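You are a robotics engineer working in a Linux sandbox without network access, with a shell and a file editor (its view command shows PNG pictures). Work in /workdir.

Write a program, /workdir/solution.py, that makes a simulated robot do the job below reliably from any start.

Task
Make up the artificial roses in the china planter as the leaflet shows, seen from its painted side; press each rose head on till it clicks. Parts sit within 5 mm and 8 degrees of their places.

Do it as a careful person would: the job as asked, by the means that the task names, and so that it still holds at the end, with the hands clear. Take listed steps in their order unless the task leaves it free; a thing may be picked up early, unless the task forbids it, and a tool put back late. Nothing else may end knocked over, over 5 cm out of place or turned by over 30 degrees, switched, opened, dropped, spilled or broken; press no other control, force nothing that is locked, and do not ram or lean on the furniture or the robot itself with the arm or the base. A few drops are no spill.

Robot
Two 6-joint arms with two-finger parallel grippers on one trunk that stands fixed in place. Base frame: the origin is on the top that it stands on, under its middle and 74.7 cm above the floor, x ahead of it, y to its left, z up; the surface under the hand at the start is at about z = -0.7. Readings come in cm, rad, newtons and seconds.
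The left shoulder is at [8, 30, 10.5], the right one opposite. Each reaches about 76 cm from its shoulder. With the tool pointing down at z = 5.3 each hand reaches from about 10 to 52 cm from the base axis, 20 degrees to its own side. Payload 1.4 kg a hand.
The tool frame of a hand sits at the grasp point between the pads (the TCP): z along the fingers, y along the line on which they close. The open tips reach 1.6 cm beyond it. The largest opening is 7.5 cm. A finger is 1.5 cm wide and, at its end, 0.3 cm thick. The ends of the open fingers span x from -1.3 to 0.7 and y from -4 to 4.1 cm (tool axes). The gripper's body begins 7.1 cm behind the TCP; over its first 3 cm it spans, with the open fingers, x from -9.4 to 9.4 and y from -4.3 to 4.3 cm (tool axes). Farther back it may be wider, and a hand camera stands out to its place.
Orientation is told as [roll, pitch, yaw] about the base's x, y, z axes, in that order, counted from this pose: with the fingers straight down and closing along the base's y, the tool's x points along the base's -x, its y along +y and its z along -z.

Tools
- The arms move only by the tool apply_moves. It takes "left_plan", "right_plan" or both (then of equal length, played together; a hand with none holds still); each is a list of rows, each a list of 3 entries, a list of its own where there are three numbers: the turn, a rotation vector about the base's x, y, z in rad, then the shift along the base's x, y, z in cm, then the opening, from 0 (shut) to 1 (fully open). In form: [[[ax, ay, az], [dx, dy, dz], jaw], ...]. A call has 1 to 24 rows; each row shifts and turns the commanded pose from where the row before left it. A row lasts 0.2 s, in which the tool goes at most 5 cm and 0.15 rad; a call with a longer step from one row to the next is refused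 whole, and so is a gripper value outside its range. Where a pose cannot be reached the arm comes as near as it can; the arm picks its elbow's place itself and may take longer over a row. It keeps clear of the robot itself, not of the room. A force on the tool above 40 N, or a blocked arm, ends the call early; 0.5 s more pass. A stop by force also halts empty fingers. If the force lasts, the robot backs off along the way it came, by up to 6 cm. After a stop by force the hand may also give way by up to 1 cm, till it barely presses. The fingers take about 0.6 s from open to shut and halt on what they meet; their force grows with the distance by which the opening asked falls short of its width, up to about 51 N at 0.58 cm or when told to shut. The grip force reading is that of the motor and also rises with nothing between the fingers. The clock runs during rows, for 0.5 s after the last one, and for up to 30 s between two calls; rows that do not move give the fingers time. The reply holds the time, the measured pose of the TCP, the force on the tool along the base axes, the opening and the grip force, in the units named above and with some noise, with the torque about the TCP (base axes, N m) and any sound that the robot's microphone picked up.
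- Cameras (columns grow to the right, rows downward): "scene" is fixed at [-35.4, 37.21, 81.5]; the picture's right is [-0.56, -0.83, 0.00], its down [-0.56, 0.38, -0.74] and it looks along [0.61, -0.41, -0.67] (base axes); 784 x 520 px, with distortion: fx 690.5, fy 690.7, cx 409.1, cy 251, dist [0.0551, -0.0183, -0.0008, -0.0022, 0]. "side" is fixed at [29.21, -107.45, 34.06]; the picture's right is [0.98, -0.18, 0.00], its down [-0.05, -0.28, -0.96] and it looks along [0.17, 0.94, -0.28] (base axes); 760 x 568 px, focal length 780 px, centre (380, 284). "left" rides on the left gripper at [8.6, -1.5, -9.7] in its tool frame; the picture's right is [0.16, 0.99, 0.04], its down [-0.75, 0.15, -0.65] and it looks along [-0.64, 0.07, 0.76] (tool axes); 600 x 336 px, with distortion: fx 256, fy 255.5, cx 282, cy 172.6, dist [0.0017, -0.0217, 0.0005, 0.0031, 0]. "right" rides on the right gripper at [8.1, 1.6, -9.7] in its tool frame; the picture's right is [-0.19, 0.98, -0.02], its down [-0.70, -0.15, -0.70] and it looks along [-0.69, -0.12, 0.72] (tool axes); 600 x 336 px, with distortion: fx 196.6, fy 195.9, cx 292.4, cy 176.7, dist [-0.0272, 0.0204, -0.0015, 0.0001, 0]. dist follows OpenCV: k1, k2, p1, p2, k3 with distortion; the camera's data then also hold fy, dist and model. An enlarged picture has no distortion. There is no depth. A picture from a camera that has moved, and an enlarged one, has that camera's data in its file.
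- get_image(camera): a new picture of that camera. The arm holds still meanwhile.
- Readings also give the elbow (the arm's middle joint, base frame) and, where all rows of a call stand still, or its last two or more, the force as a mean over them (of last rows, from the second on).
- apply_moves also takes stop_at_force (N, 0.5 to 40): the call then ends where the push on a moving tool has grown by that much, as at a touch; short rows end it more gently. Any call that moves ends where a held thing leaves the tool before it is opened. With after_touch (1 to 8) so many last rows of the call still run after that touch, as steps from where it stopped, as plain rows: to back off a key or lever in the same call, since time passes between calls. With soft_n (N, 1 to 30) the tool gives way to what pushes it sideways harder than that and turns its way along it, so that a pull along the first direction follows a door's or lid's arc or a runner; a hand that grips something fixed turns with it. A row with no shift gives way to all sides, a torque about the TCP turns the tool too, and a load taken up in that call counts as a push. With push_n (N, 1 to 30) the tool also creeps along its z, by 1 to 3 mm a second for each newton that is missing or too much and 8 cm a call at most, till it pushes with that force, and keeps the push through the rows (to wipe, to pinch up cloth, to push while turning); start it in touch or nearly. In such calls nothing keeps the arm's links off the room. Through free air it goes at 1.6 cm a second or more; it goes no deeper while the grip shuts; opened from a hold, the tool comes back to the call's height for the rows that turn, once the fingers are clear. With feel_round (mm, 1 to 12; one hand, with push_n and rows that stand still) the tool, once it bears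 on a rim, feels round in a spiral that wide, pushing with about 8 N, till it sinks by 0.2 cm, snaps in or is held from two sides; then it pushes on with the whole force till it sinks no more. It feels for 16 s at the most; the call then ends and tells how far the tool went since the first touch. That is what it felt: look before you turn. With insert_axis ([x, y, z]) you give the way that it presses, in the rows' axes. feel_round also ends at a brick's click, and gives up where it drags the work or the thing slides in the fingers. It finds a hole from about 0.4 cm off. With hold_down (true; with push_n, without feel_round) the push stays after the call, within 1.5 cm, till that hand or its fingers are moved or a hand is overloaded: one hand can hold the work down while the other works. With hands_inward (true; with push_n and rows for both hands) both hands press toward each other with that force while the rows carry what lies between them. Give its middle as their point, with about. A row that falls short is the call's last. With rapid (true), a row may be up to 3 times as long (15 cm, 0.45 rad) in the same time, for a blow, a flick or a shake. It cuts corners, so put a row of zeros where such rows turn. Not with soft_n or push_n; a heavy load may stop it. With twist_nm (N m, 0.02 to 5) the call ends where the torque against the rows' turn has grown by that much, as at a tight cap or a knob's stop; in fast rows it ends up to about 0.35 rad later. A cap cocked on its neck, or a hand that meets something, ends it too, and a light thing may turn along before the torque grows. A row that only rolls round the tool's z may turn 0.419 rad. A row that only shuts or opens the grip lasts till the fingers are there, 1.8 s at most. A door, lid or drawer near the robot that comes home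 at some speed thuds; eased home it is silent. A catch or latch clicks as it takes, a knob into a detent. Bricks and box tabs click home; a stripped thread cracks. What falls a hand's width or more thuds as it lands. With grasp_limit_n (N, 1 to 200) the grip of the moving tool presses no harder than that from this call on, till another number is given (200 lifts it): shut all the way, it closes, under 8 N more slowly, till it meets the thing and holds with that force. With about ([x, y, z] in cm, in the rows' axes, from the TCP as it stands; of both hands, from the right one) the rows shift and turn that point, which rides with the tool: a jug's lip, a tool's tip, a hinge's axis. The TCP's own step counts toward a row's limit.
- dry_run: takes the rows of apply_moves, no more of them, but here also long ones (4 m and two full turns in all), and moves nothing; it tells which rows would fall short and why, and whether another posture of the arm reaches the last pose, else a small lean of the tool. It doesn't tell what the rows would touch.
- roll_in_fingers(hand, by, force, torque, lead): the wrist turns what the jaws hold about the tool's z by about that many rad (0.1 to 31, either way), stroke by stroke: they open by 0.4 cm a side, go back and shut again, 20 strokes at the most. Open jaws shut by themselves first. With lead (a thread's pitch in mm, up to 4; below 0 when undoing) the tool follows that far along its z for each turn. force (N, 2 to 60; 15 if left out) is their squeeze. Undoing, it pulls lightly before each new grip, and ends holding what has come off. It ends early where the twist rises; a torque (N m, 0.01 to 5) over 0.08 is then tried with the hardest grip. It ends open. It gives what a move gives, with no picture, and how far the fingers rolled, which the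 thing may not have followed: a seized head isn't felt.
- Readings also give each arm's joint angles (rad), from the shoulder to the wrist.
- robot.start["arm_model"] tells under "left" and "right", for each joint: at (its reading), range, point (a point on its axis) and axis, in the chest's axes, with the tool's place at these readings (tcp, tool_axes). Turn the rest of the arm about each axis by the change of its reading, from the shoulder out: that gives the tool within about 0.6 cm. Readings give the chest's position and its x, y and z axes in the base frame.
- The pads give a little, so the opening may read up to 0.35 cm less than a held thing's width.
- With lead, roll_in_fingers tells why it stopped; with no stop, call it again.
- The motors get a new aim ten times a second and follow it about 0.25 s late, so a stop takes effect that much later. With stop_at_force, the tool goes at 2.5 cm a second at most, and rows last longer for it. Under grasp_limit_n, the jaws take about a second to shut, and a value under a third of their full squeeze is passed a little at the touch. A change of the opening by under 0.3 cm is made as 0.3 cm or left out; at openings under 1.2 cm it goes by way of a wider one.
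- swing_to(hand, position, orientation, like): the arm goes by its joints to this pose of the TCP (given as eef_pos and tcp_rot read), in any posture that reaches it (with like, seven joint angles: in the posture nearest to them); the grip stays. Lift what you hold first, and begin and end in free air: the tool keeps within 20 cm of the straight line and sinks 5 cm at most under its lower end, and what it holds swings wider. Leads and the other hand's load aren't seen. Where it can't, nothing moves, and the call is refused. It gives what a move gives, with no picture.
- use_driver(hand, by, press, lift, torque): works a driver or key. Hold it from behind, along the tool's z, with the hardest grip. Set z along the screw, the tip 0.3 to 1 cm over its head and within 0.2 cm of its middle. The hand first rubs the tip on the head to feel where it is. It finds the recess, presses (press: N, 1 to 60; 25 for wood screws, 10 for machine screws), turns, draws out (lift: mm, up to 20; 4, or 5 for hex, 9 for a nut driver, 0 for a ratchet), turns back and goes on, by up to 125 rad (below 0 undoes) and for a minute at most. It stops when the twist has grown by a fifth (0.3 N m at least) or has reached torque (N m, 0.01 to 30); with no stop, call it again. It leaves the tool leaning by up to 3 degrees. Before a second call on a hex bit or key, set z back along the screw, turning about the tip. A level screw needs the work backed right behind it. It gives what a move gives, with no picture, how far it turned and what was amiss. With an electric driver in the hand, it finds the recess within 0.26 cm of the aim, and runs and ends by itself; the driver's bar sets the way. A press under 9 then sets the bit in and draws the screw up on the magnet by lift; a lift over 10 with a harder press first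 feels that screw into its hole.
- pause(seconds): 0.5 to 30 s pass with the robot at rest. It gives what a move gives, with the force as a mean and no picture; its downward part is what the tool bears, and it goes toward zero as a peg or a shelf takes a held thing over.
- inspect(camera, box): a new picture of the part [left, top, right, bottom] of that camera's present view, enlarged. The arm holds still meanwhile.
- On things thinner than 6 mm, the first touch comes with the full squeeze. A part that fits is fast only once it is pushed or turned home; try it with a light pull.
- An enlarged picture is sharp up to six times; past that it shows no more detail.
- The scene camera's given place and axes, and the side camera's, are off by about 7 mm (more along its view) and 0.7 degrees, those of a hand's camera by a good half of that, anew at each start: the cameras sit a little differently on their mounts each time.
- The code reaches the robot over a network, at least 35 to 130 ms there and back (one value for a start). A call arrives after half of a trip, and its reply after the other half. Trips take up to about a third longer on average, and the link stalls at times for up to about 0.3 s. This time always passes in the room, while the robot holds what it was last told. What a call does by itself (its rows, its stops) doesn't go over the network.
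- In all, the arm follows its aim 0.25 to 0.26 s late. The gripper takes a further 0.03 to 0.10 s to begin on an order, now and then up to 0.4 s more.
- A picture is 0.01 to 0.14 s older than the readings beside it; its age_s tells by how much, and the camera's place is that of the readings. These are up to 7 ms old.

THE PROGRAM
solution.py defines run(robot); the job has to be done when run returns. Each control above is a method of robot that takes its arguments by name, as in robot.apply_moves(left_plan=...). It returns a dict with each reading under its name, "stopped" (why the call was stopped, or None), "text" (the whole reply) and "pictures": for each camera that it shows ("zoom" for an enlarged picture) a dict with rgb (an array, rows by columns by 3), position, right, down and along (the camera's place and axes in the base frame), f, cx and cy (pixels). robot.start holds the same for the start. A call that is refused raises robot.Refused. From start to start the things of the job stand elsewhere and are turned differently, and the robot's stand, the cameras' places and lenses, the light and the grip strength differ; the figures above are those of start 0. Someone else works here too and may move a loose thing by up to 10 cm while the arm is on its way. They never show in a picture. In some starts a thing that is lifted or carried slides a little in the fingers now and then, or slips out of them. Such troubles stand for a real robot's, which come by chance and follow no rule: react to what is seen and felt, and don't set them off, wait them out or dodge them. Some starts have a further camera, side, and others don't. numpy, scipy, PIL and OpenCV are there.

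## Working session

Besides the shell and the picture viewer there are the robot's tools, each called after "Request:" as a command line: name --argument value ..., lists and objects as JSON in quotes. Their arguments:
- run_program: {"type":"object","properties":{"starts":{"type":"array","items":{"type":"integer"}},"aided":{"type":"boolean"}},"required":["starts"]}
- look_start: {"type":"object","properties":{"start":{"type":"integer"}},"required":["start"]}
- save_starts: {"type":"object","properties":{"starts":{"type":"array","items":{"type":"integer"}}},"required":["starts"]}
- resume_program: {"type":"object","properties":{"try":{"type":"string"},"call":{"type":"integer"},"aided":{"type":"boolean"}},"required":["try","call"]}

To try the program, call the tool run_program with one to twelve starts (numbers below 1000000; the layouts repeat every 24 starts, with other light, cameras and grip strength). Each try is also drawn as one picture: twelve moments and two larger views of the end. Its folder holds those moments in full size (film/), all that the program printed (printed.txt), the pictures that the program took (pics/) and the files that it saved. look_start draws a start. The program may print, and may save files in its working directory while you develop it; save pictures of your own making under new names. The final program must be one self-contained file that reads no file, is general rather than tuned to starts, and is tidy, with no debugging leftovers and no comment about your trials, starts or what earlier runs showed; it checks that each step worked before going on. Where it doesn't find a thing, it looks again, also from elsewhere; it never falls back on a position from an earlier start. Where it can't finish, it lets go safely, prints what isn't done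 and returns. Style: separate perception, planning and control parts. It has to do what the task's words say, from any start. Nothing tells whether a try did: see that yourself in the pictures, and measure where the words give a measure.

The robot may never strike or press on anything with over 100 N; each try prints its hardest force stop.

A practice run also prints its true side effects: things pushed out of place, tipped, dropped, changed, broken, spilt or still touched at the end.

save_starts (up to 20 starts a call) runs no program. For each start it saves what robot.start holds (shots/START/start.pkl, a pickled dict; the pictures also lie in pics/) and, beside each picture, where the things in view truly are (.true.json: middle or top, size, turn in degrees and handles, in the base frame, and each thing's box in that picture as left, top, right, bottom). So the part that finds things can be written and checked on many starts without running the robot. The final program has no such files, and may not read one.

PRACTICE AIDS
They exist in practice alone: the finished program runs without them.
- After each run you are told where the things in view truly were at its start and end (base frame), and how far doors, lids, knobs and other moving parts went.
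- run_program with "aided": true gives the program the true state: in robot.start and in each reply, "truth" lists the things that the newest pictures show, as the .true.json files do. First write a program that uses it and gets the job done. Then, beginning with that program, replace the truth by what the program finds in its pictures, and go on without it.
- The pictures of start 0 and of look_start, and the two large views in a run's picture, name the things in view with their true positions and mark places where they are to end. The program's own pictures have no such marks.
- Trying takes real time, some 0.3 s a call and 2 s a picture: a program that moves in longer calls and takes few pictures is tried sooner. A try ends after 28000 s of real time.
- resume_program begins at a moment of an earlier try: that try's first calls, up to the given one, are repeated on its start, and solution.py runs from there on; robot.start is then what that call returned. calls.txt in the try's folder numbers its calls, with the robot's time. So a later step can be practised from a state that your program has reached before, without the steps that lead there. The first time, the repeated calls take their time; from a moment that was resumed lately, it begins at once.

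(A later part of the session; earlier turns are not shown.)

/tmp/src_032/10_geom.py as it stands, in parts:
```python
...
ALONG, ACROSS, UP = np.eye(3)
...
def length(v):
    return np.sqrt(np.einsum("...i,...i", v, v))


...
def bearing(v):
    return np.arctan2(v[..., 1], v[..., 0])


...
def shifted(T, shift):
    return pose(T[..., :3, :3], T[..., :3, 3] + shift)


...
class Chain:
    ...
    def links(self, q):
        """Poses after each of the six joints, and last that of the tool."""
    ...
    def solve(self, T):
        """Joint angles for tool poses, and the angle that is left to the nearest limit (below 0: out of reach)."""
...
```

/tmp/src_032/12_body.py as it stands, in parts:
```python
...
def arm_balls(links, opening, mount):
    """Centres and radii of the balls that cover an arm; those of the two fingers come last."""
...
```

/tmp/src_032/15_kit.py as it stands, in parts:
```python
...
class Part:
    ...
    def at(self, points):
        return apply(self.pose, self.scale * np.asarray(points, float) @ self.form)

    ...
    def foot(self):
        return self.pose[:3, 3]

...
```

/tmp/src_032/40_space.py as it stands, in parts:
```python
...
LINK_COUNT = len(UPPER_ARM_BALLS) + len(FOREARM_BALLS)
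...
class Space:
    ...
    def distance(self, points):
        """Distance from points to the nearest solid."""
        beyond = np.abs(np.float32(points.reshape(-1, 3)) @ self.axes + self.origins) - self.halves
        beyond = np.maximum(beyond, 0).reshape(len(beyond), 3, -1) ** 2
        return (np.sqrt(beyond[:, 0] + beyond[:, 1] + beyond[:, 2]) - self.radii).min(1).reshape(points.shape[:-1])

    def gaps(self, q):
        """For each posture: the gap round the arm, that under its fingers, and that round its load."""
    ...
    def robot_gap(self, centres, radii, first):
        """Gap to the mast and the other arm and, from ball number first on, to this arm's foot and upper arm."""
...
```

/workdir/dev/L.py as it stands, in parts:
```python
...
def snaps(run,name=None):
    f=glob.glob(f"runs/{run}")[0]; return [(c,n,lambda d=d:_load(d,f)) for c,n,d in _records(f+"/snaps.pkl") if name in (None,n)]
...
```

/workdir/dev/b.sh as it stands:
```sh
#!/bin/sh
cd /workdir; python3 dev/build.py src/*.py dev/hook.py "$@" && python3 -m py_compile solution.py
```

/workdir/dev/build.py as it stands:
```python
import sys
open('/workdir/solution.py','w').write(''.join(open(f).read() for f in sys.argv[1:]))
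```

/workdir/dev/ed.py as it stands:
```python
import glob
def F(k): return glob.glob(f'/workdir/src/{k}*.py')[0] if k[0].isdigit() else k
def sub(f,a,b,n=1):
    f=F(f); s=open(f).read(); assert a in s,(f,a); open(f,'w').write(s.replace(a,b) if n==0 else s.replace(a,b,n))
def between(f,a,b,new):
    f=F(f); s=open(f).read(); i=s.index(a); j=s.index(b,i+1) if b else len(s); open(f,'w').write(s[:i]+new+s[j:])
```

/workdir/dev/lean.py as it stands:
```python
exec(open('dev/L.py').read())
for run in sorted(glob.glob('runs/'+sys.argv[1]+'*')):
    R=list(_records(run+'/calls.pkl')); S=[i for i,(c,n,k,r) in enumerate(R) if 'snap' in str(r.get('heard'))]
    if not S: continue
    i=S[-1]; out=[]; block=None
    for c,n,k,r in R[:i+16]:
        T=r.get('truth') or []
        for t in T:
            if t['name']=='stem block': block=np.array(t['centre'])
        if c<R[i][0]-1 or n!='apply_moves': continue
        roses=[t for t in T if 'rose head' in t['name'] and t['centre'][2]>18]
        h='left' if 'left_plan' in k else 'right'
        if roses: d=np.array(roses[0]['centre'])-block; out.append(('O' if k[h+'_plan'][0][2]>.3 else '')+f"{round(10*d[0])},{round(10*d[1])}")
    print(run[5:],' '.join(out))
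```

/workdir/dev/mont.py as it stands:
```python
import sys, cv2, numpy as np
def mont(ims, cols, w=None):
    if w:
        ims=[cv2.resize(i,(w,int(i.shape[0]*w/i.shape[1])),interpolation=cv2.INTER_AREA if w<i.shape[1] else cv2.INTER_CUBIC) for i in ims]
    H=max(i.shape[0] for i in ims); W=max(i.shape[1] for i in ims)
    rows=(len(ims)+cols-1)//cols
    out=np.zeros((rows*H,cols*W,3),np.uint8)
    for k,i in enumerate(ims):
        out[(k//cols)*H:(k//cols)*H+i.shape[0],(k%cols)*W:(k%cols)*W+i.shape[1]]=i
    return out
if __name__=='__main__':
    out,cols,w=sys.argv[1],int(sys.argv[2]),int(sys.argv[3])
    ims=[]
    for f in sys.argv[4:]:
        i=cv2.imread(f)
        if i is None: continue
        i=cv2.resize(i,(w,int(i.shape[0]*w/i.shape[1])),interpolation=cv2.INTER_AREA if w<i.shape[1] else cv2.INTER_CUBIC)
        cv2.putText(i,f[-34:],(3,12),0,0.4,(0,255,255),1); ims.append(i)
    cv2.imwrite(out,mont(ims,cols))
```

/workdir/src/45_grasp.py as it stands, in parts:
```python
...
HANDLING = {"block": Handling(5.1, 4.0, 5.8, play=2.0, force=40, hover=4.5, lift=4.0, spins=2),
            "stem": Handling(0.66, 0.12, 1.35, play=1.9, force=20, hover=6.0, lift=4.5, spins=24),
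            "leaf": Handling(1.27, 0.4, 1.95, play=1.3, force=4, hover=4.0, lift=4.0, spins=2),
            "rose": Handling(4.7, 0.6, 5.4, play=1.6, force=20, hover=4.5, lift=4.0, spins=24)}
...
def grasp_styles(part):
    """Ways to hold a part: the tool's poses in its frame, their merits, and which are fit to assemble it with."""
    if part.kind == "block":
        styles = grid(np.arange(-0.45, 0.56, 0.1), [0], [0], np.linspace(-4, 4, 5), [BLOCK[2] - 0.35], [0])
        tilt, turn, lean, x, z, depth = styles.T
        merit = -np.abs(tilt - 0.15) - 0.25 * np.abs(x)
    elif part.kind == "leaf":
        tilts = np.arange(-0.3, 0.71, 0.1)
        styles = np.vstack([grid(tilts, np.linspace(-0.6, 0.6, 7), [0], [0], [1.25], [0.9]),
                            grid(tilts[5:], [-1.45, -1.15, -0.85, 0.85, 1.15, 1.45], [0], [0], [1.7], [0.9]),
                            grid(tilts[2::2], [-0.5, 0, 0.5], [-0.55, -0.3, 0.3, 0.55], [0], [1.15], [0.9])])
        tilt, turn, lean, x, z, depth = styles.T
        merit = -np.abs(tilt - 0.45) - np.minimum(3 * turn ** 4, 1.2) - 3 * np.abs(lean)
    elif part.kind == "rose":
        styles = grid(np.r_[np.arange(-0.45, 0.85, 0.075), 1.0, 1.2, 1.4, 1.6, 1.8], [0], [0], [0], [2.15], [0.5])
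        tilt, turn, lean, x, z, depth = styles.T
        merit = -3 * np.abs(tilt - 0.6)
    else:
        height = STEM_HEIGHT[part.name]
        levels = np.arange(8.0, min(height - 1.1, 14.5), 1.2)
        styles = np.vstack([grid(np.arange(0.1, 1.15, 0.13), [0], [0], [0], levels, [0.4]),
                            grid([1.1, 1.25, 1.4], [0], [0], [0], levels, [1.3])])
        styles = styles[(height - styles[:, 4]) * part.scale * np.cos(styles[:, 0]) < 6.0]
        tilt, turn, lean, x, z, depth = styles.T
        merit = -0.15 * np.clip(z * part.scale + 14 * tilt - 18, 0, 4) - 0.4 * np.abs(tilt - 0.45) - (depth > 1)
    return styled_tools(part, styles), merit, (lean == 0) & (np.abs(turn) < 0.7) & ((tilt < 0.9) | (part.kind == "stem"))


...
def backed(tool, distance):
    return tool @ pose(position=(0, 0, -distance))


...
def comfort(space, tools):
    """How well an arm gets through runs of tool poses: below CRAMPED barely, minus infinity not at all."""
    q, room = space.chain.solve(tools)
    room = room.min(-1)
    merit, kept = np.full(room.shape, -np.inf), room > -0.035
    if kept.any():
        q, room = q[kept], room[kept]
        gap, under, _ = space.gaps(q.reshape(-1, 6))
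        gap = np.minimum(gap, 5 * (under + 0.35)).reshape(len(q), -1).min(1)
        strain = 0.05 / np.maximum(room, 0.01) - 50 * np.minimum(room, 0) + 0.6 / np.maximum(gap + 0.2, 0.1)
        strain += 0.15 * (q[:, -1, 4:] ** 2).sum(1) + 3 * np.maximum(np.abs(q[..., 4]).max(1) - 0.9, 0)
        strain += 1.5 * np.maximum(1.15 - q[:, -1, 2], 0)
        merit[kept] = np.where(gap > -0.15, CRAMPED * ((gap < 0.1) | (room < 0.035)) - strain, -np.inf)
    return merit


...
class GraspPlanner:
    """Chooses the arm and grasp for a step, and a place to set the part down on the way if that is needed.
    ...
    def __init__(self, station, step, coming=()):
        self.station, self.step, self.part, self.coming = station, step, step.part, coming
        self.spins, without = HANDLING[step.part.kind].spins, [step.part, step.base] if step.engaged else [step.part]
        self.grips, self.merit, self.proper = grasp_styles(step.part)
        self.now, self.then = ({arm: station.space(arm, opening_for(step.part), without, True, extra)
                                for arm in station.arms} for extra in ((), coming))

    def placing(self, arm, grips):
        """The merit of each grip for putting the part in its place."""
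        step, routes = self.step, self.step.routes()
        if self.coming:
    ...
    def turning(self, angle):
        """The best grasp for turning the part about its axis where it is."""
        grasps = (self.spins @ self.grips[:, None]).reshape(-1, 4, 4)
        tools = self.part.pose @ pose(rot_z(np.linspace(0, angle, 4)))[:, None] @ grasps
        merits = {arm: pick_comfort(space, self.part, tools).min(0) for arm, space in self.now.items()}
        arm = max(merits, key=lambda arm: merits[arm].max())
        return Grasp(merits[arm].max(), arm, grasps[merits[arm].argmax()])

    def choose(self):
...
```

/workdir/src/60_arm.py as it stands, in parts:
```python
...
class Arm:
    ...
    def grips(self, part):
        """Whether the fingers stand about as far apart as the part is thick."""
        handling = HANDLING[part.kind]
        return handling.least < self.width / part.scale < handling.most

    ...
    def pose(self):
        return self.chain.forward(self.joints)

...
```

```bash
cd /workdir && cat > /tmp/a.py <<'E'
exec(open('dev/L.py').read())
for run,call in (('032_start104',547),('032_start107',612)):
    c,n,ld=[s for s in snaps(run,'fetch') if s[0]==call][0]
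    job,step=ld(); st=job.station; P=GraspPlanner(st,step); part=step.part; print(run,part.foot,part.axis,bearing(part.pose[:3,0]),st.floor)
    for arm,sp in P.now.items():
        tools=(part.pose@P.spins@P.grips[:,None]).reshape(-1,4,4); h=HANDLING[part.kind]
        run_=np.stack([backed(tools,h.hover),backed(tools,.5*h.hover),shifted(tools,h.lift*UP),tools],1)
        q,room=arm.chain.solve(run_); ok=room.min(1)>-0.035; print(arm.hand,ok.sum(),room.min(1).max(),(room[:,-1]>0).sum())
        k=np.argsort(-room.min(1))[:4]; print(room[k], np.arccos(-tools[k,2,2]))
        if ok.any():
            g,u,_=sp.gaps(q[ok].reshape(-1,6)); g=g.reshape(-1,4); u=u.reshape(-1,4); j=np.argsort(-g.min(1))[:3]; print(g[j],u[j])
            qq=q[ok][j[0],g[j[0]].argmin()]; cs,rs=arm_balls(arm.chain.links(qq),sp.opening,arm.mount)
            print('dist',(sp.distance(cs)-rs).min(),(sp.distance(cs)-rs).argmin(),'robot',sp.robot_gap(cs[None],rs,LINK_COUNT).min(),sp.robot_gap(cs[None],rs,LINK_COUNT).argmin(),len(rs),qq)
    print([(p.name,p.foot[:2].round()) for p in st.parts if length(p.foot-part.foot)<20], {k:(v[0][:3,3].round(),np.round(v[1])) for k,v in st.fixtures.items()})
E
python3 /tmp/a.py | cut -c1-330
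```

```text
032_start104 [69.26 32.98 -1.27] [0.01 0.01 1.  ] 1.3763355439334646 -0.9793374613345638
left 8 0.7949892001992356 13
[[1.02 0.94 0.79 0.85]
 [0.85 0.76 0.58 0.66]
 [0.55 0.46 0.21 0.36]
 [0.56 0.46 0.17 0.33]] [1.04 0.88 0.86 0.72]
[[ 3.31  2.51  4.78  1.92]
 [ 2.18  0.9   2.74 -0.37]
 [ 1.25 -0.05  1.13 -1.35]] [[ 2.36  0.86  3.36 -0.64]
 [ 1.9   0.63  3.35 -0.65]
 [ 2.18  0.88  3.58 -0.42]]
dist 2.325080680847168 26 robot 19.225283177328343 13 64 [ 0.07  1.12  0.78  0.54 -0.1  -0.85]
right 0 -0.20855897876145904 0
[[-0.21 -0.21 -0.21 -0.21]
 [-0.21 -0.21 -0.21 -0.21]
 [-0.21 -0.21 -0.21 -0.21]
 [-0.21 -0.21 -0.21 -0.21]] [0.49 0.7  0.32 0.5 ]
[('leaf', array([69., 33.]))] {'leaflet': (array([64., -5.,  9.]), array([22., 16.,  9.])), 'wall': (array([ 69., -45.,  -0.]), array([ 20, 200, 200])), 'rack': (array([53., 30.,  1.]), array([10.,  2.,  2.]))}
032_start107 [ 15.62 -35.44  -0.24] [0.01 0.02 1.  ] -0.007258447344211802 -0.32126264334973975
left 37 0.946991577950337 41
[[1.08 1.12 0.95 0.99]
 [1.08 1.11 0.94 0.98]
 [1.04 1.03 0.86 0.9 ]
 [0.97 0.99 0.82 0.87]] [1.21 1.22 1.21 1.22]
[[-0.99 -2.16 -2.3  -3.34]
 [-1.77 -3.15 -3.43 -3.7 ]
 [-3.43 -4.2  -4.22 -4.46]] [[3.61 2.44 5.26 1.26]
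 [3.6  2.42 5.24 1.24]
 [3.59 2.41 5.22 1.22]]
dist 6.538071632385254 13 robot -3.0843525178173943 63 64 [-1.27  1.17  0.7   0.43  0.69  0.5 ]
right 243 0.3256447046176958 251
[[0.33 0.38 0.34 0.36]
 [0.32 0.37 0.33 0.36]
 [0.32 0.37 0.33 0.36]
 [0.34 0.33 0.33 0.32]] [0.15 0.16 0.15 0.08]
[[ 1.16  0.16  0.32 -0.28]
 [ 1.24  0.21  0.33 -0.3 ]
 [ 1.08  0.1   0.31 -0.31]] [[5.27 3.17 5.07 1.07]
 [5.14 3.1  5.07 1.07]
 [5.39 3.24 5.08 1.08]]
dist 3.847659873962402 47 robot -0.27705127694040294 48 64 [-0.78 -0.03  2.42  1.12 -0.07  0.27]
[('red rose', array([ 35., -31.])), ('yellow rose', array([ 16., -35.])), ('blue rose', array([ 32., -39.]))] {'leaflet': (array([ 68., -11.,   9.]), array([21., 15.,  9.])), 'wall': (array([ 94., -13.,  -0.]), array([ 20, 200, 200])), 'rack': (array([44., 20.,  2.]), array([11.,  2.,  2.]))}
```

```bash
cd /workdir && cat > /tmp/e.py <<'E'
exec(open('/workdir/dev/ed.py').read())
sub('45','''strain = 0.05 / np.maximum(room, 0.01) - 50 * np.minimum(room, 0) + 0.6 / np.maximum(gap + 0.2, 0.1)
''','''strain = 0.05 / np.maximum(room, 0.01) + 0.6 / np.maximum(gap + 0.2, 0.1)
        strain -= 100 * np.minimum(room, 0) + 40 * np.minimum(gap + 0.1, 0)
''')
sub('45','np.where(gap > -0.15,','np.where(gap > -0.5,')
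sub('45','''for extra in ((), coming))

''','''for extra in ((), coming))
        for space in (*self.now.values(), *self.then.values()):
            space.floor = min(station.floor, self.part.at(self.part.shape.corners)[:, 2].min() + 0.1)

''')
E
python3 /tmp/e.py && dev/b.sh && cat > /tmp/a.py <<'E'
exec(open('dev/L.py').read())
for run,call in (('032_start104',547),('032_start107',612)):
    c,n,ld=[s for s in snaps(run,'fetch') if s[0]==call][0]
    job,step=ld(); g=GraspPlanner(job.station,step).choose(); print(run,step.part.foot,g.merit,g.spot is None,g.taker)
for run in ('032_start103','032_start101'):
    job=snaps(run,'finish')[0][2]()[0]
    print([[round(GraspPlanner(job.station,s).turning(a).merit,1) for a in (.2,-.6,1.2)] for s in job.steps[-3:]])
for c,n,ld in snaps('032_start104','fetch'):
    job,step=ld(); t=time.time(); g=GraspPlanner(job.station,step).choose(); print(c,step.part.name,round(g.merit,1),g.arm.hand[0],g.spot is None,round(time.time()-t,1),end=' | ')
E
python3 /tmp/a.py
```

```text
032_start104 [69.26 32.98 -1.27] -38.17284348163765 False None
032_start107 [ 15.62 -35.44  -0.24] -31.097181379123107 False None
[[np.float64(-0.5), np.float64(-0.8), np.float64(-27.4)], [np.float64(-1.0), np.float64(-1.5), np.float64(-inf)], [np.float64(-0.4), np.float64(-0.5), np.float64(-0.7)]]
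[[np.float64(-0.5), np.float64(-0.6), np.float64(-17.7)], [np.float64(-1.5), np.float64(-inf), np.float64(-inf)], [np.float64(-0.4), np.float64(-0.6), np.float64(-0.8)]]
190 block -1.0 r True 0.2 | 225 long stem -1.3 l True 0.3 | 267 medium stem -1.3 l True 0.4 | 307 medium stem -1.5 l True 0.4 | 356 short stem -1.0 l True 0.2 | 396 short stem -0.9 l True 0.3 | 436 leaf -2.4 l True 0.8 | 486 leaf -38.8 l False 1.0 | 528 leaf -2.0 l True 0.0 | 547 leaf -38.0 l False 1.1 | 551 leaf -44.4 l False 1.1 | 559 leaf -38.2 l False 1.0 | 563 leaf -37.2 l False 1.1 | 572 leaf -36.0 l False 1.1 | 576 leaf -38.1 l False 1.0 | 584 leaf -6.1 l False 0.9 | 619 leaf -13.2 r False 0.7 | 653 leaf -1.0 l True 0.0 | 761 yellow rose -1.0 l True 0.1 | 801 blue rose -0.9 r True 0.2 | 844 red rose -1.0 r True 0.1 | 1037 red rose -0.9 r True 0.2 | 1127 red rose -0.9 r True 0.2 | 1236 red rose -0.9 r True 0.1 | 1318 red rose -3.7 r False 4.5 | 
```

```bash
cd /workdir && cat > /tmp/e.py <<'E'
exec(open('/workdir/dev/ed.py').read())
sub('45','[0], [1.15], [0.9])','[0], [1.15, 1.5], [0.9])')
sub('45','- 3 * np.abs(lean)\n','- 2.6 * z * np.abs(lean)\n')
E
python3 /tmp/e.py && dev/b.sh && python3 /tmp/a.py | head -2; cat dev/sum.py
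```

```text
032_start104 [69.26 32.98 -1.27] -4.33791422489221 False None
032_start107 [ 15.62 -35.44  -0.24] -31.09803303630972 False None
import sys,glob,re,collections
for run in sorted(glob.glob('/workdir/runs/'+sys.argv[1]+'_start*')):
    L=open(run+'/notes.txt').read().split('\n'); c=lambda l:re.match(r'\[\d+\|\d+\|(\d+)',l)[1]
    T=collections.OrderedDict()
    for l in L:
        m=re.search(r'(TROUBLE |skipped |!! apply_moves )(.*)',l)
        if m and 'None snap' not in l: T.setdefault(m[2].replace('the ','').replace('None ','')[:60],[]).append(c(l))
    miss=collections.Counter(); kind=''
    for l in L:
        m=re.search(r'\] take (?:\w+ )?(stem|leaf|rose|block)',l)
        if m: kind=m[1]; miss['takes']+=1
        if 'MISS' in l: miss[kind]+=1
    print(run.split('_')[-1],dict(miss),L[-2][:40]); [print('    ',k,','.join(v[:6])) for k,v in T.items()]
```

Request:
run_program --starts '[120,121,127,128,134,135,136,137,138,140,143,132]' --aided true

```text
start 120: the program ran to its end; ended at 1318 s after 879 calls; force stops 0; side effects: none; picture: runs/033_start120/film.png
truly, at the start (base frame, cm): china planter middle [39.2, -20.8, 2.2], turned -81.0 degrees; stem block middle [23.0, -24.7, 2.4], turned -71.0 degrees; short flower stem middle [40.9, 13.1, 5.7], turned -80.0 degrees; medium flower stem middle [42.4, 5.0, 7.4], turned -80.0 degrees; leaf pair middle [50.2, 3.3, 0.2], turned -171.0 degrees; long flower stem middle [39.2, 21.3, 9.1], turned -80.0 degrees; leaf pair middle [14.9, 14.4, 0.2], turned 76.0 degrees; medium flower stem middle [40.2, 17.2, 7.4], turned -80.0 degrees; leaf pair middle [24.5, 30.1, 0.2], turned -115.0 degrees; short flower stem middle [41.6, 9.1, 5.7], turned -80.0 degrees; yellow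 rose head middle [50.1, -20.1, 1.0], turned 112.0 degrees; white rose head middle [63.2, -41.9, 1.0], turned 136.0 degrees; blue rose head middle [34.6, -36.6, 1.0], turned 9.0 degrees; red rose head middle [56.5, -33.3, 1.0], turned 170.0 degrees; pink rose head middle [31.6, -48.1, 1.0], turned -133.0 degrees; rose planter leaflet middle [67.7, -8.5, 13.1], turned -79.0 degrees
truly, at the end (base frame, cm): china planter middle [39.2, -20.8, 2.2], turned -81.0 degrees; stem block middle [39.2, -20.8, 3.4], turned 100.0 degrees; short flower stem middle [37.5, -11.0, 6.1], turned -82.0 degrees; medium flower stem middle [40.1, -25.7, 7.8], turned -96.0 degrees; leaf pair middle [39.2, -20.7, 14.1], turned 99.0 degrees; long flower stem middle [39.1, -20.8, 9.5], turned -111.0 degrees; leaf pair middle [38.3, -15.9, 10.7], turned -81.0 degrees; medium flower stem middle [38.3, -15.9, 7.8], turned -96.0 degrees; leaf pair middle [40.0, -25.7, 10.7], turned 95.0 degrees; short flower stem middle [41.0, -30.5, 6.1], turned -96.0 degrees; yellow rose head middle [37.5, -11.0, 12.7], turned -100.0 degrees; white rose head middle [38.3, -15.9, 16.1], turned -138.0 degrees; blue rose head middle [39.2, -20.8, 19.4], turned 23.0 degrees; red rose head middle [40.1, -25.7, 16.1], turned -161.0 degrees; pink rose head middle [41.0, -30.5, 12.7], turned -95.0 degrees

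start 121: the program ran to its end; ended at 1273 s after 856 calls; force stops 0; side effects: none; picture: runs/033_start121/film.png
truly, at the start (base frame, cm): china planter middle [40.8, -10.1, 2.9], turned 99.0 degrees; stem block middle [22.2, -16.3, 3.1], turned -89.0 degrees; short flower stem middle [45.5, 20.7, 6.6], turned -92.0 degrees; medium flower stem middle [45.1, 7.9, 8.3], turned -92.0 degrees; leaf pair middle [28.5, 31.4, 0.9], turned 156.0 degrees; long flower stem middle [45.3, 25.0, 10.0], turned -92.0 degrees; leaf pair middle [24.2, 0.5, 0.9], turned 91.0 degrees; medium flower stem middle [45.3, 16.5, 8.3], turned -92.0 degrees; leaf pair middle [12.5, 0.8, 0.9], turned -179.0 degrees; short flower stem middle [45.2, 12.2, 6.6], turned -92.0 degrees; yellow rose head middle [12.1, -42.8, 1.7], turned -178.0 degrees; white rose head middle [36.1, -30.8, 1.7], turned -56.0 degrees; blue rose head middle [18.9, -35.2, 1.7], turned 160.0 degrees; red rose head middle [50.5, -33.0, 1.7], turned 24.0 degrees; pink rose head middle [36.7, -43.0, 2.7], turned -128.0 degrees; rose planter leaflet middle [66.2, -18.4, 13.4], turned -92.0 degrees
truly, at the end (base frame, cm): china planter middle [40.8, -10.1, 2.9], turned 99.0 degrees; stem block middle [40.7, -10.1, 4.1], turned -81.0 degrees; short flower stem middle [39.1, -0.1, 7.0], turned -139.0 degrees; medium flower stem middle [41.6, -15.1, 8.7], turned -126.0 degrees; leaf pair middle [40.9, -10.1, 15.2], turned -80.0 degrees; long flower stem middle [40.8, -10.1, 10.4], turned -137.0 degrees; leaf pair middle [39.9, -5.1, 11.7], turned 97.0 degrees; medium flower stem middle [39.9, -5.1, 8.7], turned -154.0 degrees; leaf pair middle [41.6, -15.1, 11.7], turned 97.0 degrees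; short flower stem middle [42.4, -20.2, 7.0], turned -65.0 degrees; yellow rose head middle [42.4, -20.2, 13.8], turned -156.0 degrees; white rose head middle [41.6, -15.1, 17.2], turned 13.0 degrees; blue rose head middle [41.1, -10.2, 20.7], turned -68.0 degrees; red rose head middle [39.9, -5.1, 17.2], turned 107.0 degrees; pink rose head middle [39.1, -0.1, 13.8], turned -9.0 degrees

start 127: the program ran to its end; ended at 2136 s after 1858 calls; force stops 0; side effects: none; picture: runs/033_start127/film.png
truly, at the start (base frame, cm): china planter middle [39.2, 7.6, 2.7], turned -71.0 degrees; stem block middle [20.3, 23.4, 2.9], turned 87.0 degrees; short flower stem middle [40.6, 36.4, 6.2], turned -90.0 degrees; medium flower stem middle [40.6, 23.8, 7.8], turned -90.0 degrees; leaf pair middle [55.6, 42.2, 0.8], turned 152.0 degrees; long flower stem middle [40.3, 40.4, 9.5], turned -90.0 degrees; leaf pair middle [29.9, 49.7, 0.8], turned -36.0 degrees; medium flower stem middle [40.6, 32.3, 7.8], turned -90.0 degrees; leaf pair middle [53.3, 30.3, 0.8], turned -104.0 degrees; short flower stem middle [40.6, 28.2, 6.2], turned -90.0 degrees; blue rose head middle [17.4, -21.1, 1.6], turned 87.0 degrees; yellow rose head middle [43.8, -21.5, 1.6], turned -128.0 degrees; white rose head middle [33.1, -46.3, 1.6], turned -34.0 degrees; red rose head middle [47.9, -37.0, 1.6], turned 173.0 degrees; pink rose head middle [17.3, -28.3, 1.6], turned -20.0 degrees; rose planter leaflet middle [60.7, 2.7, 12.8], turned -82.0 degrees
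truly, at the end (base frame, cm): china planter middle [39.2, 7.6, 2.7], turned -71.0 degrees; stem block middle [39.1, 7.6, 3.9], turned 109.0 degrees; short flower stem middle [42.3, -1.6, 6.6], turned -161.0 degrees; medium flower stem middle [37.6, 12.2, 8.2], turned -147.0 degrees; leaf pair middle [40.7, 3.1, 11.1], turned 109.0 degrees; long flower stem middle [39.2, 7.7, 9.9], turned -131.0 degrees; leaf pair middle [37.7, 12.1, 11.1], turned -71.0 degrees; medium flower stem middle [40.7, 3.1, 8.2], turned -161.0 degrees; leaf pair middle [39.3, 7.8, 14.3], turned -71.0 degrees; short flower stem middle [36.0, 16.7, 6.6], turned -103.0 degrees; blue rose head middle [36.0, 16.7, 13.0], turned 128.0 degrees; yellow rose head middle [37.6, 12.2, 16.3], turned -148.0 degrees; white rose head middle [39.4, 8.0, 19.6], turned 45.0 degrees; red rose head middle [40.7, 3.1, 16.3], turned -96.0 degrees; pink rose head middle [42.3, -1.6, 13.0], turned 97.0 degrees

start 128: the program ran to its end; ended at 1485 s after 921 calls; force stops 0; side effects: none; picture: runs/033_start128/film.png
truly, at the start (base frame, cm): china planter middle [29.3, 5.0, 1.8], turned -118.0 degrees; stem block middle [23.8, 22.6, 2.0], turned 59.0 degrees; short flower stem middle [53.3, 29.7, 5.1], turned -121.0 degrees; medium flower stem middle [49.3, 23.1, 6.7], turned -121.0 degrees; leaf pair middle [36.6, 25.2, 0.0], turned 177.0 degrees; long flower stem middle [57.1, 36.5, 8.3], turned -121.0 degrees; leaf pair middle [69.6, 32.9, 0.0], turned 169.0 degrees; medium flower stem middle [55.4, 33.0, 6.7], turned -121.0 degrees; leaf pair middle [27.1, 48.2, 0.0], turned 177.0 degrees; short flower stem middle [51.3, 26.4, 5.1], turned -121.0 degrees; yellow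 rose head middle [18.7, -21.2, 1.7], turned 91.0 degrees; red rose head middle [44.6, 5.9, 0.7], turned -32.0 degrees; white rose head middle [35.2, -7.5, 0.7], turned 11.0 degrees; pink rose head middle [41.9, -24.5, 0.7], turned 113.0 degrees; blue rose head middle [-0.5, -10.9, 0.7], turned 116.0 degrees; rose planter leaflet middle [59.8, -2.0, 13.1], turned -123.0 degrees
truly, at the end (base frame, cm): china planter middle [29.3, 5.0, 1.8], turned -118.0 degrees; stem block middle [29.3, 5.0, 2.9], turned 62.0 degrees; short flower stem middle [24.9, -3.2, 5.5], turned -147.0 degrees; medium flower stem middle [31.3, 9.0, 7.1], turned -133.0 degrees; leaf pair middle [27.0, 1.0, 9.8], turned -119.0 degrees; long flower stem middle [29.1, 4.9, 8.6], turned -147.0 degrees; leaf pair middle [29.0, 4.9, 12.9], turned 60.0 degrees; medium flower stem middle [27.0, 1.0, 7.1], turned -146.0 degrees; leaf pair middle [31.3, 9.0, 9.8], turned 64.0 degrees; short flower stem middle [33.6, 13.2, 5.5], turned -148.0 degrees; yellow rose head middle [33.6, 13.1, 11.7], turned 92.0 degrees; red rose head middle [31.1, 9.0, 14.8], turned -58.0 degrees; white rose head middle [28.8, 4.9, 18.0], turned -41.0 degrees; pink rose head middle [27.0, 1.0, 14.8], turned 129.0 degrees; blue rose head middle [24.9, -3.2, 11.7], turned 107.0 degrees

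start 134: the program ran to its end; ended at 1607 s after 1022 calls; force stops 0; side effects: none; picture: runs/033_start134/film.png
truly, at the start (base frame, cm): china planter middle [28.5, 19.4, 2.1], turned -96.0 degrees; stem block middle [13.4, -12.6, 2.3], turned 109.0 degrees; short flower stem middle [27.8, 50.0, 5.5], turned -81.0 degrees; medium flower stem middle [29.7, 38.4, 7.1], turned -81.0 degrees; leaf pair middle [38.2, 55.0, 0.3], turned -143.0 degrees; long flower stem middle [26.9, 53.8, 8.7], turned -81.0 degrees; leaf pair middle [17.2, 21.5, 0.3], turned -153.0 degrees; medium flower stem middle [28.4, 46.1, 7.1], turned -81.0 degrees; leaf pair middle [20.4, 44.6, 0.3], turned 101.0 degrees; short flower stem middle [29.1, 42.3, 5.5], turned -81.0 degrees; yellow rose head middle [51.8, -4.0, 1.1], turned 75.0 degrees; blue rose head middle [38.2, -2.1, 1.1], turned 34.0 degrees; red rose head middle [43.2, -30.6, 1.1], turned 29.0 degrees; white rose head middle [49.8, -16.3, 1.1], turned 174.0 degrees; pink rose head middle [7.9, 8.8, 1.1], turned 71.0 degrees
truly, at the end (base frame, cm): china planter middle [28.5, 19.4, 2.1], turned -96.0 degrees; stem block middle [28.5, 19.3, 3.3], turned 84.0 degrees; short flower stem middle [27.6, 10.0, 5.9], turned 175.0 degrees; medium flower stem middle [28.0, 14.7, 7.4], turned -96.0 degrees; leaf pair middle [29.0, 23.9, 10.2], turned -97.0 degrees; long flower stem middle [28.6, 19.3, 9.0], turned -171.0 degrees; leaf pair middle [28.0, 14.6, 10.2], turned -97.0 degrees; medium flower stem middle [29.0, 23.9, 7.4], turned -111.0 degrees; leaf pair middle [28.6, 19.3, 13.3], turned 83.0 degrees; short flower stem middle [29.6, 28.5, 5.9], turned -111.0 degrees; yellow rose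 head middle [29.6, 28.5, 12.1], turned 71.0 degrees; blue rose head middle [29.0, 23.9, 15.2], turned 14.0 degrees; red rose head middle [28.6, 19.3, 18.4], turned -125.0 degrees; white rose head middle [28.0, 14.7, 15.2], turned -143.0 degrees; pink rose head middle [27.6, 10.0, 12.1], turned 141.0 degrees

start 135: the program ran to its end; ended at 1238 s after 841 calls; force stops 0; side effects: none; picture: runs/033_start135/film.png
truly, at the start (base frame, cm): china planter middle [41.0, -4.7, 3.0], turned -94.0 degrees; stem block middle [22.8, -10.6, 3.2], turned -115.0 degrees; short flower stem middle [38.8, 26.3, 6.8], turned -81.0 degrees; medium flower stem middle [41.0, 13.4, 8.6], turned -81.0 degrees; leaf pair middle [32.3, 37.6, 1.0], turned -91.0 degrees; long flower stem middle [37.9, 30.3, 10.4], turned -81.0 degrees; leaf pair middle [49.6, 4.6, 1.0], turned 0.0 degrees; medium flower stem middle [39.7, 22.2, 8.6], turned -81.0 degrees; leaf pair middle [15.4, 16.2, 1.0], turned 178.0 degrees; short flower stem middle [40.2, 17.5, 6.8], turned -81.0 degrees; blue rose head middle [52.5, -14.5, 1.8], turned 69.0 degrees; pink rose head middle [56.3, -37.6, 1.8], turned 166.0 degrees; white rose head middle [26.6, -32.7, 1.8], turned -54.0 degrees; yellow rose head middle [46.7, -38.9, 2.9], turned -93.0 degrees; red rose head middle [39.2, -47.3, 2.9], turned 113.0 degrees; rose planter leaflet middle [66.6, -2.8, 13.8], turned -82.0 degrees
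truly, at the end (base frame, cm): china planter middle [41.0, -4.7, 3.0], turned -94.0 degrees; stem block middle [41.1, -4.6, 4.3], turned -94.0 degrees; short flower stem middle [41.8, 5.9, 7.3], turned -109.0 degrees; medium flower stem middle [41.4, 0.6, 9.1], turned -109.0 degrees; leaf pair middle [41.4, 0.6, 12.2], turned -95.0 degrees; long flower stem middle [41.0, -4.6, 10.9], turned -139.0 degrees; leaf pair middle [40.9, -4.6, 15.8], turned 87.0 degrees; medium flower stem middle [40.8, -9.8, 9.1], turned -110.0 degrees; leaf pair middle [40.8, -9.9, 12.2], turned 87.0 degrees; short flower stem middle [40.3, -15.2, 7.3], turned -96.0 degrees; blue rose head middle [41.8, 5.9, 14.3], turned 66.0 degrees; pink rose head middle [41.4, 0.6, 17.9], turned -134.0 degrees; white rose head middle [40.9, -4.6, 21.5], turned 28.0 degrees; yellow rose head middle [40.8, -9.8, 17.9], turned -38.0 degrees; red rose head middle [40.3, -15.2, 14.3], turned -163.0 degrees

start 136: the program ran to its end; ended at 1247 s after 829 calls; force stops 0; side effects: none; picture: runs/033_start136/film.png
truly, at the start (base frame, cm): china planter middle [35.2, 10.8, 2.2], turned 102.0 degrees; stem block middle [23.6, 6.9, 2.4], turned 90.0 degrees; short flower stem middle [40.3, 45.0, 5.9], turned -86.0 degrees; medium flower stem middle [41.1, 32.3, 7.6], turned -86.0 degrees; leaf pair middle [16.5, 43.5, 0.3], turned -173.0 degrees; long flower stem middle [39.8, 49.2, 9.3], turned -86.0 degrees; leaf pair middle [44.3, 59.8, 0.3], turned -20.0 degrees; medium flower stem middle [40.6, 40.8, 7.6], turned -86.0 degrees; leaf pair middle [18.0, 30.3, 0.3], turned -48.0 degrees; short flower stem middle [40.9, 36.6, 5.9], turned -86.0 degrees; blue rose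 head middle [28.8, -39.5, 1.1], turned -180.0 degrees; pink rose head middle [34.3, -14.3, 2.1], turned 153.0 degrees; white rose head middle [42.2, -15.0, 2.1], turned -90.0 degrees; yellow rose head middle [45.9, -3.6, 1.1], turned -161.0 degrees; red rose head middle [17.9, -12.6, 1.1], turned 76.0 degrees; rose planter leaflet middle [64.2, -1.3, 12.9], turned -82.0 degrees
truly, at the end (base frame, cm): china planter middle [35.2, 10.8, 2.2], turned 102.0 degrees; stem block middle [35.2, 10.7, 3.4], turned 102.0 degrees; short flower stem middle [33.1, 20.5, 6.3], turned -129.0 degrees; medium flower stem middle [34.2, 15.7, 8.0], turned -109.0 degrees; leaf pair middle [34.2, 15.7, 10.9], turned 102.0 degrees; long flower stem middle [35.3, 10.8, 9.7], turned -153.0 degrees; leaf pair middle [36.1, 5.6, 10.9], turned -78.0 degrees; medium flower stem middle [36.2, 5.7, 8.0], turned -153.0 degrees; leaf pair middle [35.5, 10.8, 14.3], turned -78.0 degrees; short flower stem middle [37.3, 1.0, 6.3], turned -168.0 degrees; blue rose head middle [37.3, 1.0, 12.9], turned -63.0 degrees; pink rose head middle [36.1, 5.5, 16.3], turned 139.0 degrees; white rose head middle [35.6, 10.9, 19.8], turned -93.0 degrees; yellow rose head middle [34.2, 15.7, 16.4], turned 164.0 degrees; red rose head middle [33.0, 20.3, 12.9], turned 127.0 degrees

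start 137: the program ran to its end; ended at 1519 s after 1043 calls; force stops 0; side effects: none; picture: runs/033_start137/film.png
truly, at the start (base frame, cm): china planter middle [45.3, -18.5, 2.8], turned -99.0 degrees; stem block middle [23.4, -16.0, 3.1], turned 115.0 degrees; short flower stem middle [45.6, 16.0, 6.7], turned -96.0 degrees; medium flower stem middle [44.2, 2.5, 8.5], turned -96.0 degrees; leaf pair middle [60.7, 11.2, 0.7], turned 3.0 degrees; long flower stem middle [45.8, 20.5, 10.4], turned -96.0 degrees; leaf pair middle [39.7, 29.3, 0.7], turned 111.0 degrees; medium flower stem middle [45.1, 11.5, 8.5], turned -96.0 degrees; leaf pair middle [29.6, 3.7, 1.8], turned -89.0 degrees; short flower stem middle [44.6, 7.0, 6.7], turned -96.0 degrees; blue rose head middle [13.3, -51.4, 1.6], turned 108.0 degrees; pink rose head middle [33.3, -45.2, 2.7], turned 116.0 degrees; white rose head middle [19.0, -35.9, 1.6], turned -111.0 degrees; yellow rose head middle [29.4, -33.2, 1.6], turned 29.0 degrees; red rose head middle [33.6, -60.1, 2.7], turned -65.0 degrees; rose planter leaflet middle [62.7, -20.7, 13.3], turned -95.0 degrees
truly, at the end (base frame, cm): china planter middle [45.3, -18.5, 2.8], turned -99.0 degrees; stem block middle [45.4, -18.6, 4.1], turned 81.0 degrees; short flower stem middle [47.0, -8.0, 7.1], turned -144.0 degrees; medium flower stem middle [44.5, -23.8, 9.0], turned -84.0 degrees; leaf pair middle [45.2, -18.2, 15.7], turned -99.0 degrees; long flower stem middle [45.3, -18.4, 10.8], turned -143.0 degrees; leaf pair middle [44.5, -23.8, 12.1], turned -99.0 degrees; medium flower stem middle [46.2, -13.3, 9.0], turned -128.0 degrees; leaf pair middle [46.1, -13.3, 12.1], turned -99.0 degrees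; short flower stem middle [43.8, -29.1, 7.1], turned -86.0 degrees; blue rose head middle [47.0, -8.0, 14.3], turned -125.0 degrees; pink rose head middle [46.2, -13.3, 17.9], turned 179.0 degrees; white rose head middle [45.1, -18.0, 21.6], turned 4.0 degrees; yellow rose head middle [44.5, -23.8, 17.9], turned 36.0 degrees; red rose head middle [43.8, -29.1, 14.3], turned 13.0 degrees

start 138: the program ran to its end; ended at 1203 s after 828 calls; force stops 0; side effects: none; picture: runs/033_start138/film.png
truly, at the start (base frame, cm): china planter middle [38.9, 1.3, 2.3], turned 97.0 degrees; stem block middle [14.9, -5.1, 2.5], turned 90.0 degrees; short flower stem middle [39.4, 34.3, 6.1], turned -85.0 degrees; medium flower stem middle [40.6, 21.0, 7.9], turned -85.0 degrees; leaf pair middle [45.6, 30.5, 0.2], turned 172.0 degrees; long flower stem middle [38.8, 38.8, 9.7], turned -85.0 degrees; leaf pair middle [21.9, 38.1, 0.2], turned -167.0 degrees; medium flower stem middle [39.8, 29.9, 7.9], turned -85.0 degrees; leaf pair middle [17.2, 19.9, 0.2], turned 49.0 degrees; short flower stem middle [40.2, 25.4, 6.1], turned -85.0 degrees; yellow rose head middle [52.0, -13.2, 1.1], turned -85.0 degrees; white rose head middle [27.8, 3.8, 1.1], turned -17.0 degrees; blue rose head middle [52.0, -46.2, 1.1], turned -144.0 degrees; red rose head middle [27.3, -9.9, 1.1], turned -64.0 degrees; pink rose head middle [16.8, -45.5, 1.1], turned 11.0 degrees; rose planter leaflet middle [64.8, 1.7, 11.8], turned -88.0 degrees
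truly, at the end (base frame, cm): china planter middle [38.9, 1.3, 2.3], turned 97.0 degrees; stem block middle [39.0, 1.3, 3.6], turned 97.0 degrees; short flower stem middle [37.7, 11.9, 6.5], turned -114.0 degrees; medium flower stem middle [39.5, -3.9, 8.4], turned -120.0 degrees; leaf pair middle [39.0, 1.4, 15.1], turned 92.0 degrees; long flower stem middle [39.0, 1.3, 10.2], turned -129.0 degrees; leaf pair middle [38.3, 6.6, 11.5], turned 96.0 degrees; medium flower stem middle [38.3, 6.6, 8.4], turned -143.0 degrees; leaf pair middle [39.5, -3.9, 11.5], turned -81.0 degrees; short flower stem middle [40.2, -9.2, 6.5], turned -99.0 degrees; yellow rose head middle [40.2, -9.2, 13.6], turned -63.0 degrees; white rose head middle [39.5, -3.9, 17.2], turned 1.0 degrees; blue rose head middle [39.0, 1.3, 20.9], turned -77.0 degrees; red rose head middle [38.3, 6.6, 17.2], turned -57.0 degrees; pink rose head middle [37.7, 11.9, 13.6], turned -158.0 degrees

start 140: the program ran to its end; ended at 1471 s after 1082 calls; force stops 1, the hardest at 44 N; side effects: none; picture: runs/033_start140/film.png
truly, at the start (base frame, cm): china planter middle [41.4, -19.7, 2.0], turned 82.0 degrees; stem block middle [28.7, -23.6, 2.2], turned -81.0 degrees; short flower stem middle [39.4, 12.8, 5.6], turned -81.0 degrees; medium flower stem middle [41.5, 0.4, 7.2], turned -81.0 degrees; leaf pair middle [16.7, -9.4, 0.0], turned -172.0 degrees; long flower stem middle [38.4, 16.9, 8.9], turned -81.0 degrees; leaf pair middle [15.6, 12.4, 0.0], turned 92.0 degrees; medium flower stem middle [40.1, 8.7, 7.2], turned -81.0 degrees; leaf pair middle [33.4, 7.9, 0.0], turned -138.0 degrees; short flower stem middle [40.8, 4.5, 5.6], turned -81.0 degrees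; blue rose head middle [54.2, -42.1, 0.8], turned 20.0 degrees; pink rose head middle [65.3, -53.6, 0.8], turned -19.0 degrees; white rose head middle [21.9, -39.0, 0.8], turned 116.0 degrees; yellow rose head middle [37.7, -42.4, 1.8], turned -156.0 degrees; red rose head middle [40.4, -59.5, 1.8], turned -169.0 degrees
truly, at the end (base frame, cm): china planter middle [41.4, -19.7, 2.0], turned 82.0 degrees; stem block middle [41.4, -19.8, 3.2], turned -98.0 degrees; short flower stem middle [39.4, 12.8, 5.6], turned -81.0 degrees; medium flower stem middle [41.8, 0.9, 7.2], turned -95.0 degrees; leaf pair middle [16.7, -9.4, 0.0], turned -172.0 degrees; long flower stem middle [41.5, -19.8, 9.3], turned -39.0 degrees; leaf pair middle [15.6, 12.4, 0.0], turned 92.0 degrees; medium flower stem middle [40.5, 8.4, 7.2], turned -81.0 degrees; leaf pair middle [33.4, 7.9, 0.0], turned -138.0 degrees; short flower stem middle [40.8, 4.5, 5.6], turned -81.0 degrees; blue rose head middle [54.2, -42.1, 0.8], turned 20.0 degrees; pink rose head middle [65.3, -53.6, 0.8], turned -19.0 degrees; white rose head middle [21.9, -39.0, 0.8], turned 116.0 degrees; yellow rose head middle [37.7, -42.4, 1.8], turned -156.0 degrees; red rose head middle [40.4, -59.5, 1.8], turned -169.0 degrees
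The roses are not made up: the hand did not get to the medium stem
Not done: the medium stem is not in its place
Not done: the medium stem is not in its place
Not done: the short stem is not in its place
Not done: the short stem is not in its place
Not done: the leaf is not in its place
Not done: the leaf is not in its place
Not done: the leaf is not in its place
Not done: the blue rose is not in its place
Not done: the red rose is not in its place
Not done: the pink rose is not in its place
Not done: the yellow rose is not in its place
Not done: the white rose is not in its place

start 143: the program ran to its end; ended at 1239 s after 837 calls; force stops 0; side effects: none; picture: runs/033_start143/film.png
truly, at the start (base frame, cm): china planter middle [34.9, 5.3, 2.1], turned -98.0 degrees; stem block middle [15.1, 13.8, 2.3], turned 89.0 degrees; short flower stem middle [40.2, 39.3, 5.5], turned -87.0 degrees; medium flower stem middle [40.9, 27.5, 7.1], turned -87.0 degrees; leaf pair middle [25.3, 45.1, 0.3], turned 35.0 degrees; long flower stem middle [39.7, 43.2, 8.7], turned -87.0 degrees; leaf pair middle [23.7, 28.1, 0.3], turned -175.0 degrees; medium flower stem middle [40.4, 35.3, 7.1], turned -87.0 degrees; leaf pair middle [45.2, -1.1, 0.2], turned -168.0 degrees; short flower stem middle [40.7, 31.4, 5.5], turned -87.0 degrees; blue rose head middle [26.6, -32.0, 1.0], turned 179.0 degrees; pink rose head middle [25.9, 6.3, 1.0], turned 74.0 degrees; red rose head middle [42.3, -24.9, 1.9], turned 42.0 degrees; white rose head middle [23.0, -12.5, 1.0], turned -62.0 degrees; yellow rose head middle [39.5, -41.2, 1.0], turned -97.0 degrees; rose planter leaflet middle [63.4, 17.3, 12.7], turned -84.0 degrees
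truly, at the end (base frame, cm): china planter middle [35.0, 5.3, 2.1], turned -98.0 degrees; stem block middle [35.0, 5.2, 3.2], turned 82.0 degrees; short flower stem middle [33.6, -4.0, 5.8], turned 171.0 degrees; medium flower stem middle [35.6, 10.0, 7.4], turned -114.0 degrees; leaf pair middle [34.2, 0.8, 10.2], turned -97.0 degrees; long flower stem middle [35.0, 5.3, 9.0], turned -144.0 degrees; leaf pair middle [35.0, 5.3, 13.4], turned -99.0 degrees; medium flower stem middle [34.3, 0.7, 7.4], turned -100.0 degrees; leaf pair middle [35.5, 10.1, 10.2], turned -98.0 degrees; short flower stem middle [36.3, 14.5, 5.8], turned -130.0 degrees; blue rose head middle [36.3, 14.5, 12.1], turned -85.0 degrees; pink rose head middle [35.4, 10.2, 15.3], turned 23.0 degrees; red rose head middle [35.0, 5.3, 18.5], turned 126.0 degrees; white rose head middle [34.1, 0.9, 15.3], turned -53.0 degrees; yellow rose head middle [33.6, -4.0, 12.1], turned -1.0 degrees

start 132: the program ran to its end; ended at 1322 s after 848 calls; force stops 0; side effects: none; picture: runs/033_start132/film.png
truly, at the start (base frame, cm): china planter middle [49.4, 2.5, 2.4], turned 113.0 degrees; stem block middle [27.9, 0.6, 2.6], turned -77.0 degrees; short flower stem middle [38.3, 34.0, 5.9], turned -81.0 degrees; medium flower stem middle [40.2, 21.6, 7.6], turned -81.0 degrees; leaf pair middle [51.8, 38.1, 0.4], turned 45.0 degrees; long flower stem middle [37.3, 38.0, 9.3], turned -81.0 degrees; leaf pair middle [36.4, 11.9, 0.4], turned -16.0 degrees; medium flower stem middle [38.9, 29.8, 7.6], turned -81.0 degrees; leaf pair middle [18.3, 7.0, 0.4], turned -14.0 degrees; short flower stem middle [39.6, 25.7, 5.9], turned -81.0 degrees; yellow rose head middle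 [37.9, -21.9, 2.2], turned -40.0 degrees; blue rose head middle [35.4, -52.6, 1.2], turned -35.0 degrees; red rose head middle [14.0, -5.8, 1.2], turned 127.0 degrees; white rose head middle [37.0, -9.9, 1.2], turned -67.0 degrees; pink rose head middle [24.4, -31.3, 1.2], turned -123.0 degrees; rose planter leaflet middle [65.8, 10.9, 12.0], turned -80.0 degrees
truly, at the end (base frame, cm): china planter middle [49.4, 2.5, 2.4], turned 113.0 degrees; stem block middle [49.5, 2.5, 3.5], turned -67.0 degrees; short flower stem middle [45.7, 11.6, 6.3], turned -141.0 degrees; medium flower stem middle [51.5, -2.1, 8.0], turned -112.0 degrees; leaf pair middle [26.6, 5.5, 0.4], turned 80.0 degrees; long flower stem middle [49.5, 2.6, 9.7], turned -146.0 degrees; leaf pair middle [51.5, -2.1, 10.9], turned -68.0 degrees; medium flower stem middle [47.5, 7.1, 8.0], turned -141.0 degrees; leaf pair middle [47.5, 7.1, 10.9], turned 114.0 degrees; short flower stem middle [53.4, -6.6, 6.3], turned -97.0 degrees; yellow rose head middle [37.9, -21.9, 2.2], turned -40.0 degrees; blue rose head middle [35.4, -52.6, 1.2], turned -35.0 degrees; red rose head middle [14.0, -5.8, 1.2], turned 127.0 degrees; white rose head middle [37.0, -9.9, 1.2], turned -67.0 degrees; pink rose head middle [24.4, -31.3, 1.2], turned -123.0 degrees
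The roses are not made up: the leaf would not stay in its place
Not done: the leaf is not in its place
Not done: the yellow rose is not in its place
Not done: the pink rose is not in its place
Not done: the blue rose is not in its place
Not done: the white rose is not in its place
Not done: the red rose is not in its place
```

```bash
cd /workdir; python3 dev/sum.py 033; python3 dev/lean.py 033
```

```text
start120 {'takes': 16, 'stem': 5} [1389|79|879] END 1007 MB
start121 {'takes': 15, 'stem': 1} [1337|73|856] END 727 MB
start127 {'takes': 21, 'leaf': 3, 'rose': 23} [2266|109|1858] END 1112 MB
     right arm stopped short: right hand out of reach, approached 611,622
     yellow rose did not find medium stem 1090,1341,1674
     hand did not get to yellow rose 1378
start128 {'takes': 18, 'stem': 1, 'leaf': 2, 'rose': 1} [1554|150|921] END 1354 MB
     no free way for left arm 181
     stopped in row 5 (right hand): held thing left tool; command 206
     block slipped out of fingers 206
     fingers missed leaf 632
     no free way for right arm 699,726
     no hand can get at white rose 860
start132 {'takes': 20, 'stem': 1, 'leaf': 1} [1284|100|848] END 740 MB
start134 {'takes': 20, 'stem': 1, 'leaf': 1, 'rose': 1} [1681|101|1022] END 1840 MB
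     block stuck in planter 221,265,315,364
start135 {'takes': 14, 'rose': 1} [1310|70|841] END 655 MB
start136 {'takes': 15, 'stem': 1, 'leaf': 2} [1345|74|829] END 609 MB
     white rose did not click 782
start137 {'takes': 16, 'stem': 5, 'leaf': 2, 'rose': 3} [1602|84|1043] END 775 MB
start138 {'takes': 15, 'leaf': 5} [1253|73|828] END 543 MB
     no free way for left arm 123
     red rose is not where it was 731
start140 {'takes': 18, 'stem': 5} [1374|94|1082] END 402 MB
     stopped in row 12 (right hand): force on tool passed its lim 237
     right arm stopped short: stopped in row 12 (right hand): for 237
     long stem could not be brought over block 287,344,485
     hand did not get to long stem 525,547,574
     hand did not get to medium stem 819,841,868,890,917,939
start143 {'takes': 16, 'stem': 1, 'leaf': 2} [1290|76|837] END 644 MB
033_start120 1,-2 3,-2 4,-2 4,-2 4,-1 1,-2 1,-1 O0,0 O0,0 O0,0 0,0 0,0 0,0
033_start121 1,1 3,1 4,1 6,0 5,-1 4,-1 4,-1 4,-1 4,-1 O4,-1 O4,-1 O4,-1 4,-1 4,-1
033_start127 1,1 4,4 5,6 5,5 4,4 4,3 4,3 3,2 3,2 O3,4 O3,4 O3,4 3,4 3,4
033_start128 
033_start134 -4,1 -2,0 -1,-1 -1,-1 -1,-1 -2,1 -1,1 -1,1 O1,0 O1,0 O1,0 1,0 1,0
033_start135 0,1 -1,3 -1,3 -1,3 0,3 1,2 2,1 1,1 1,0 O-2,0 O-2,0 O-2,0 -2,0 -2,0
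033_start136 2,0 2,0 7,-1 8,-1 8,-1 2,1 2,1 O4,2 O4,2 O4,2 4,2 4,2 4,2
033_start137 -5,-1 0,2 1,3 0,5 0,5 0,3 -1,1 O-3,5 O-3,6 O-3,6 -3,6 -3,6 -3,6
033_start138 -2,-2 3,2 3,2 2,1 2,1 1,0 1,0 1,0 1,0 O0,0 O0,0 O0,0 0,0 0,0
033_start143 -2,-2 3,-1 5,-1 5,-1 5,-1 2,1 0,1 O0,1 O0,1 O0,1 0,1 0,1 0,1
```

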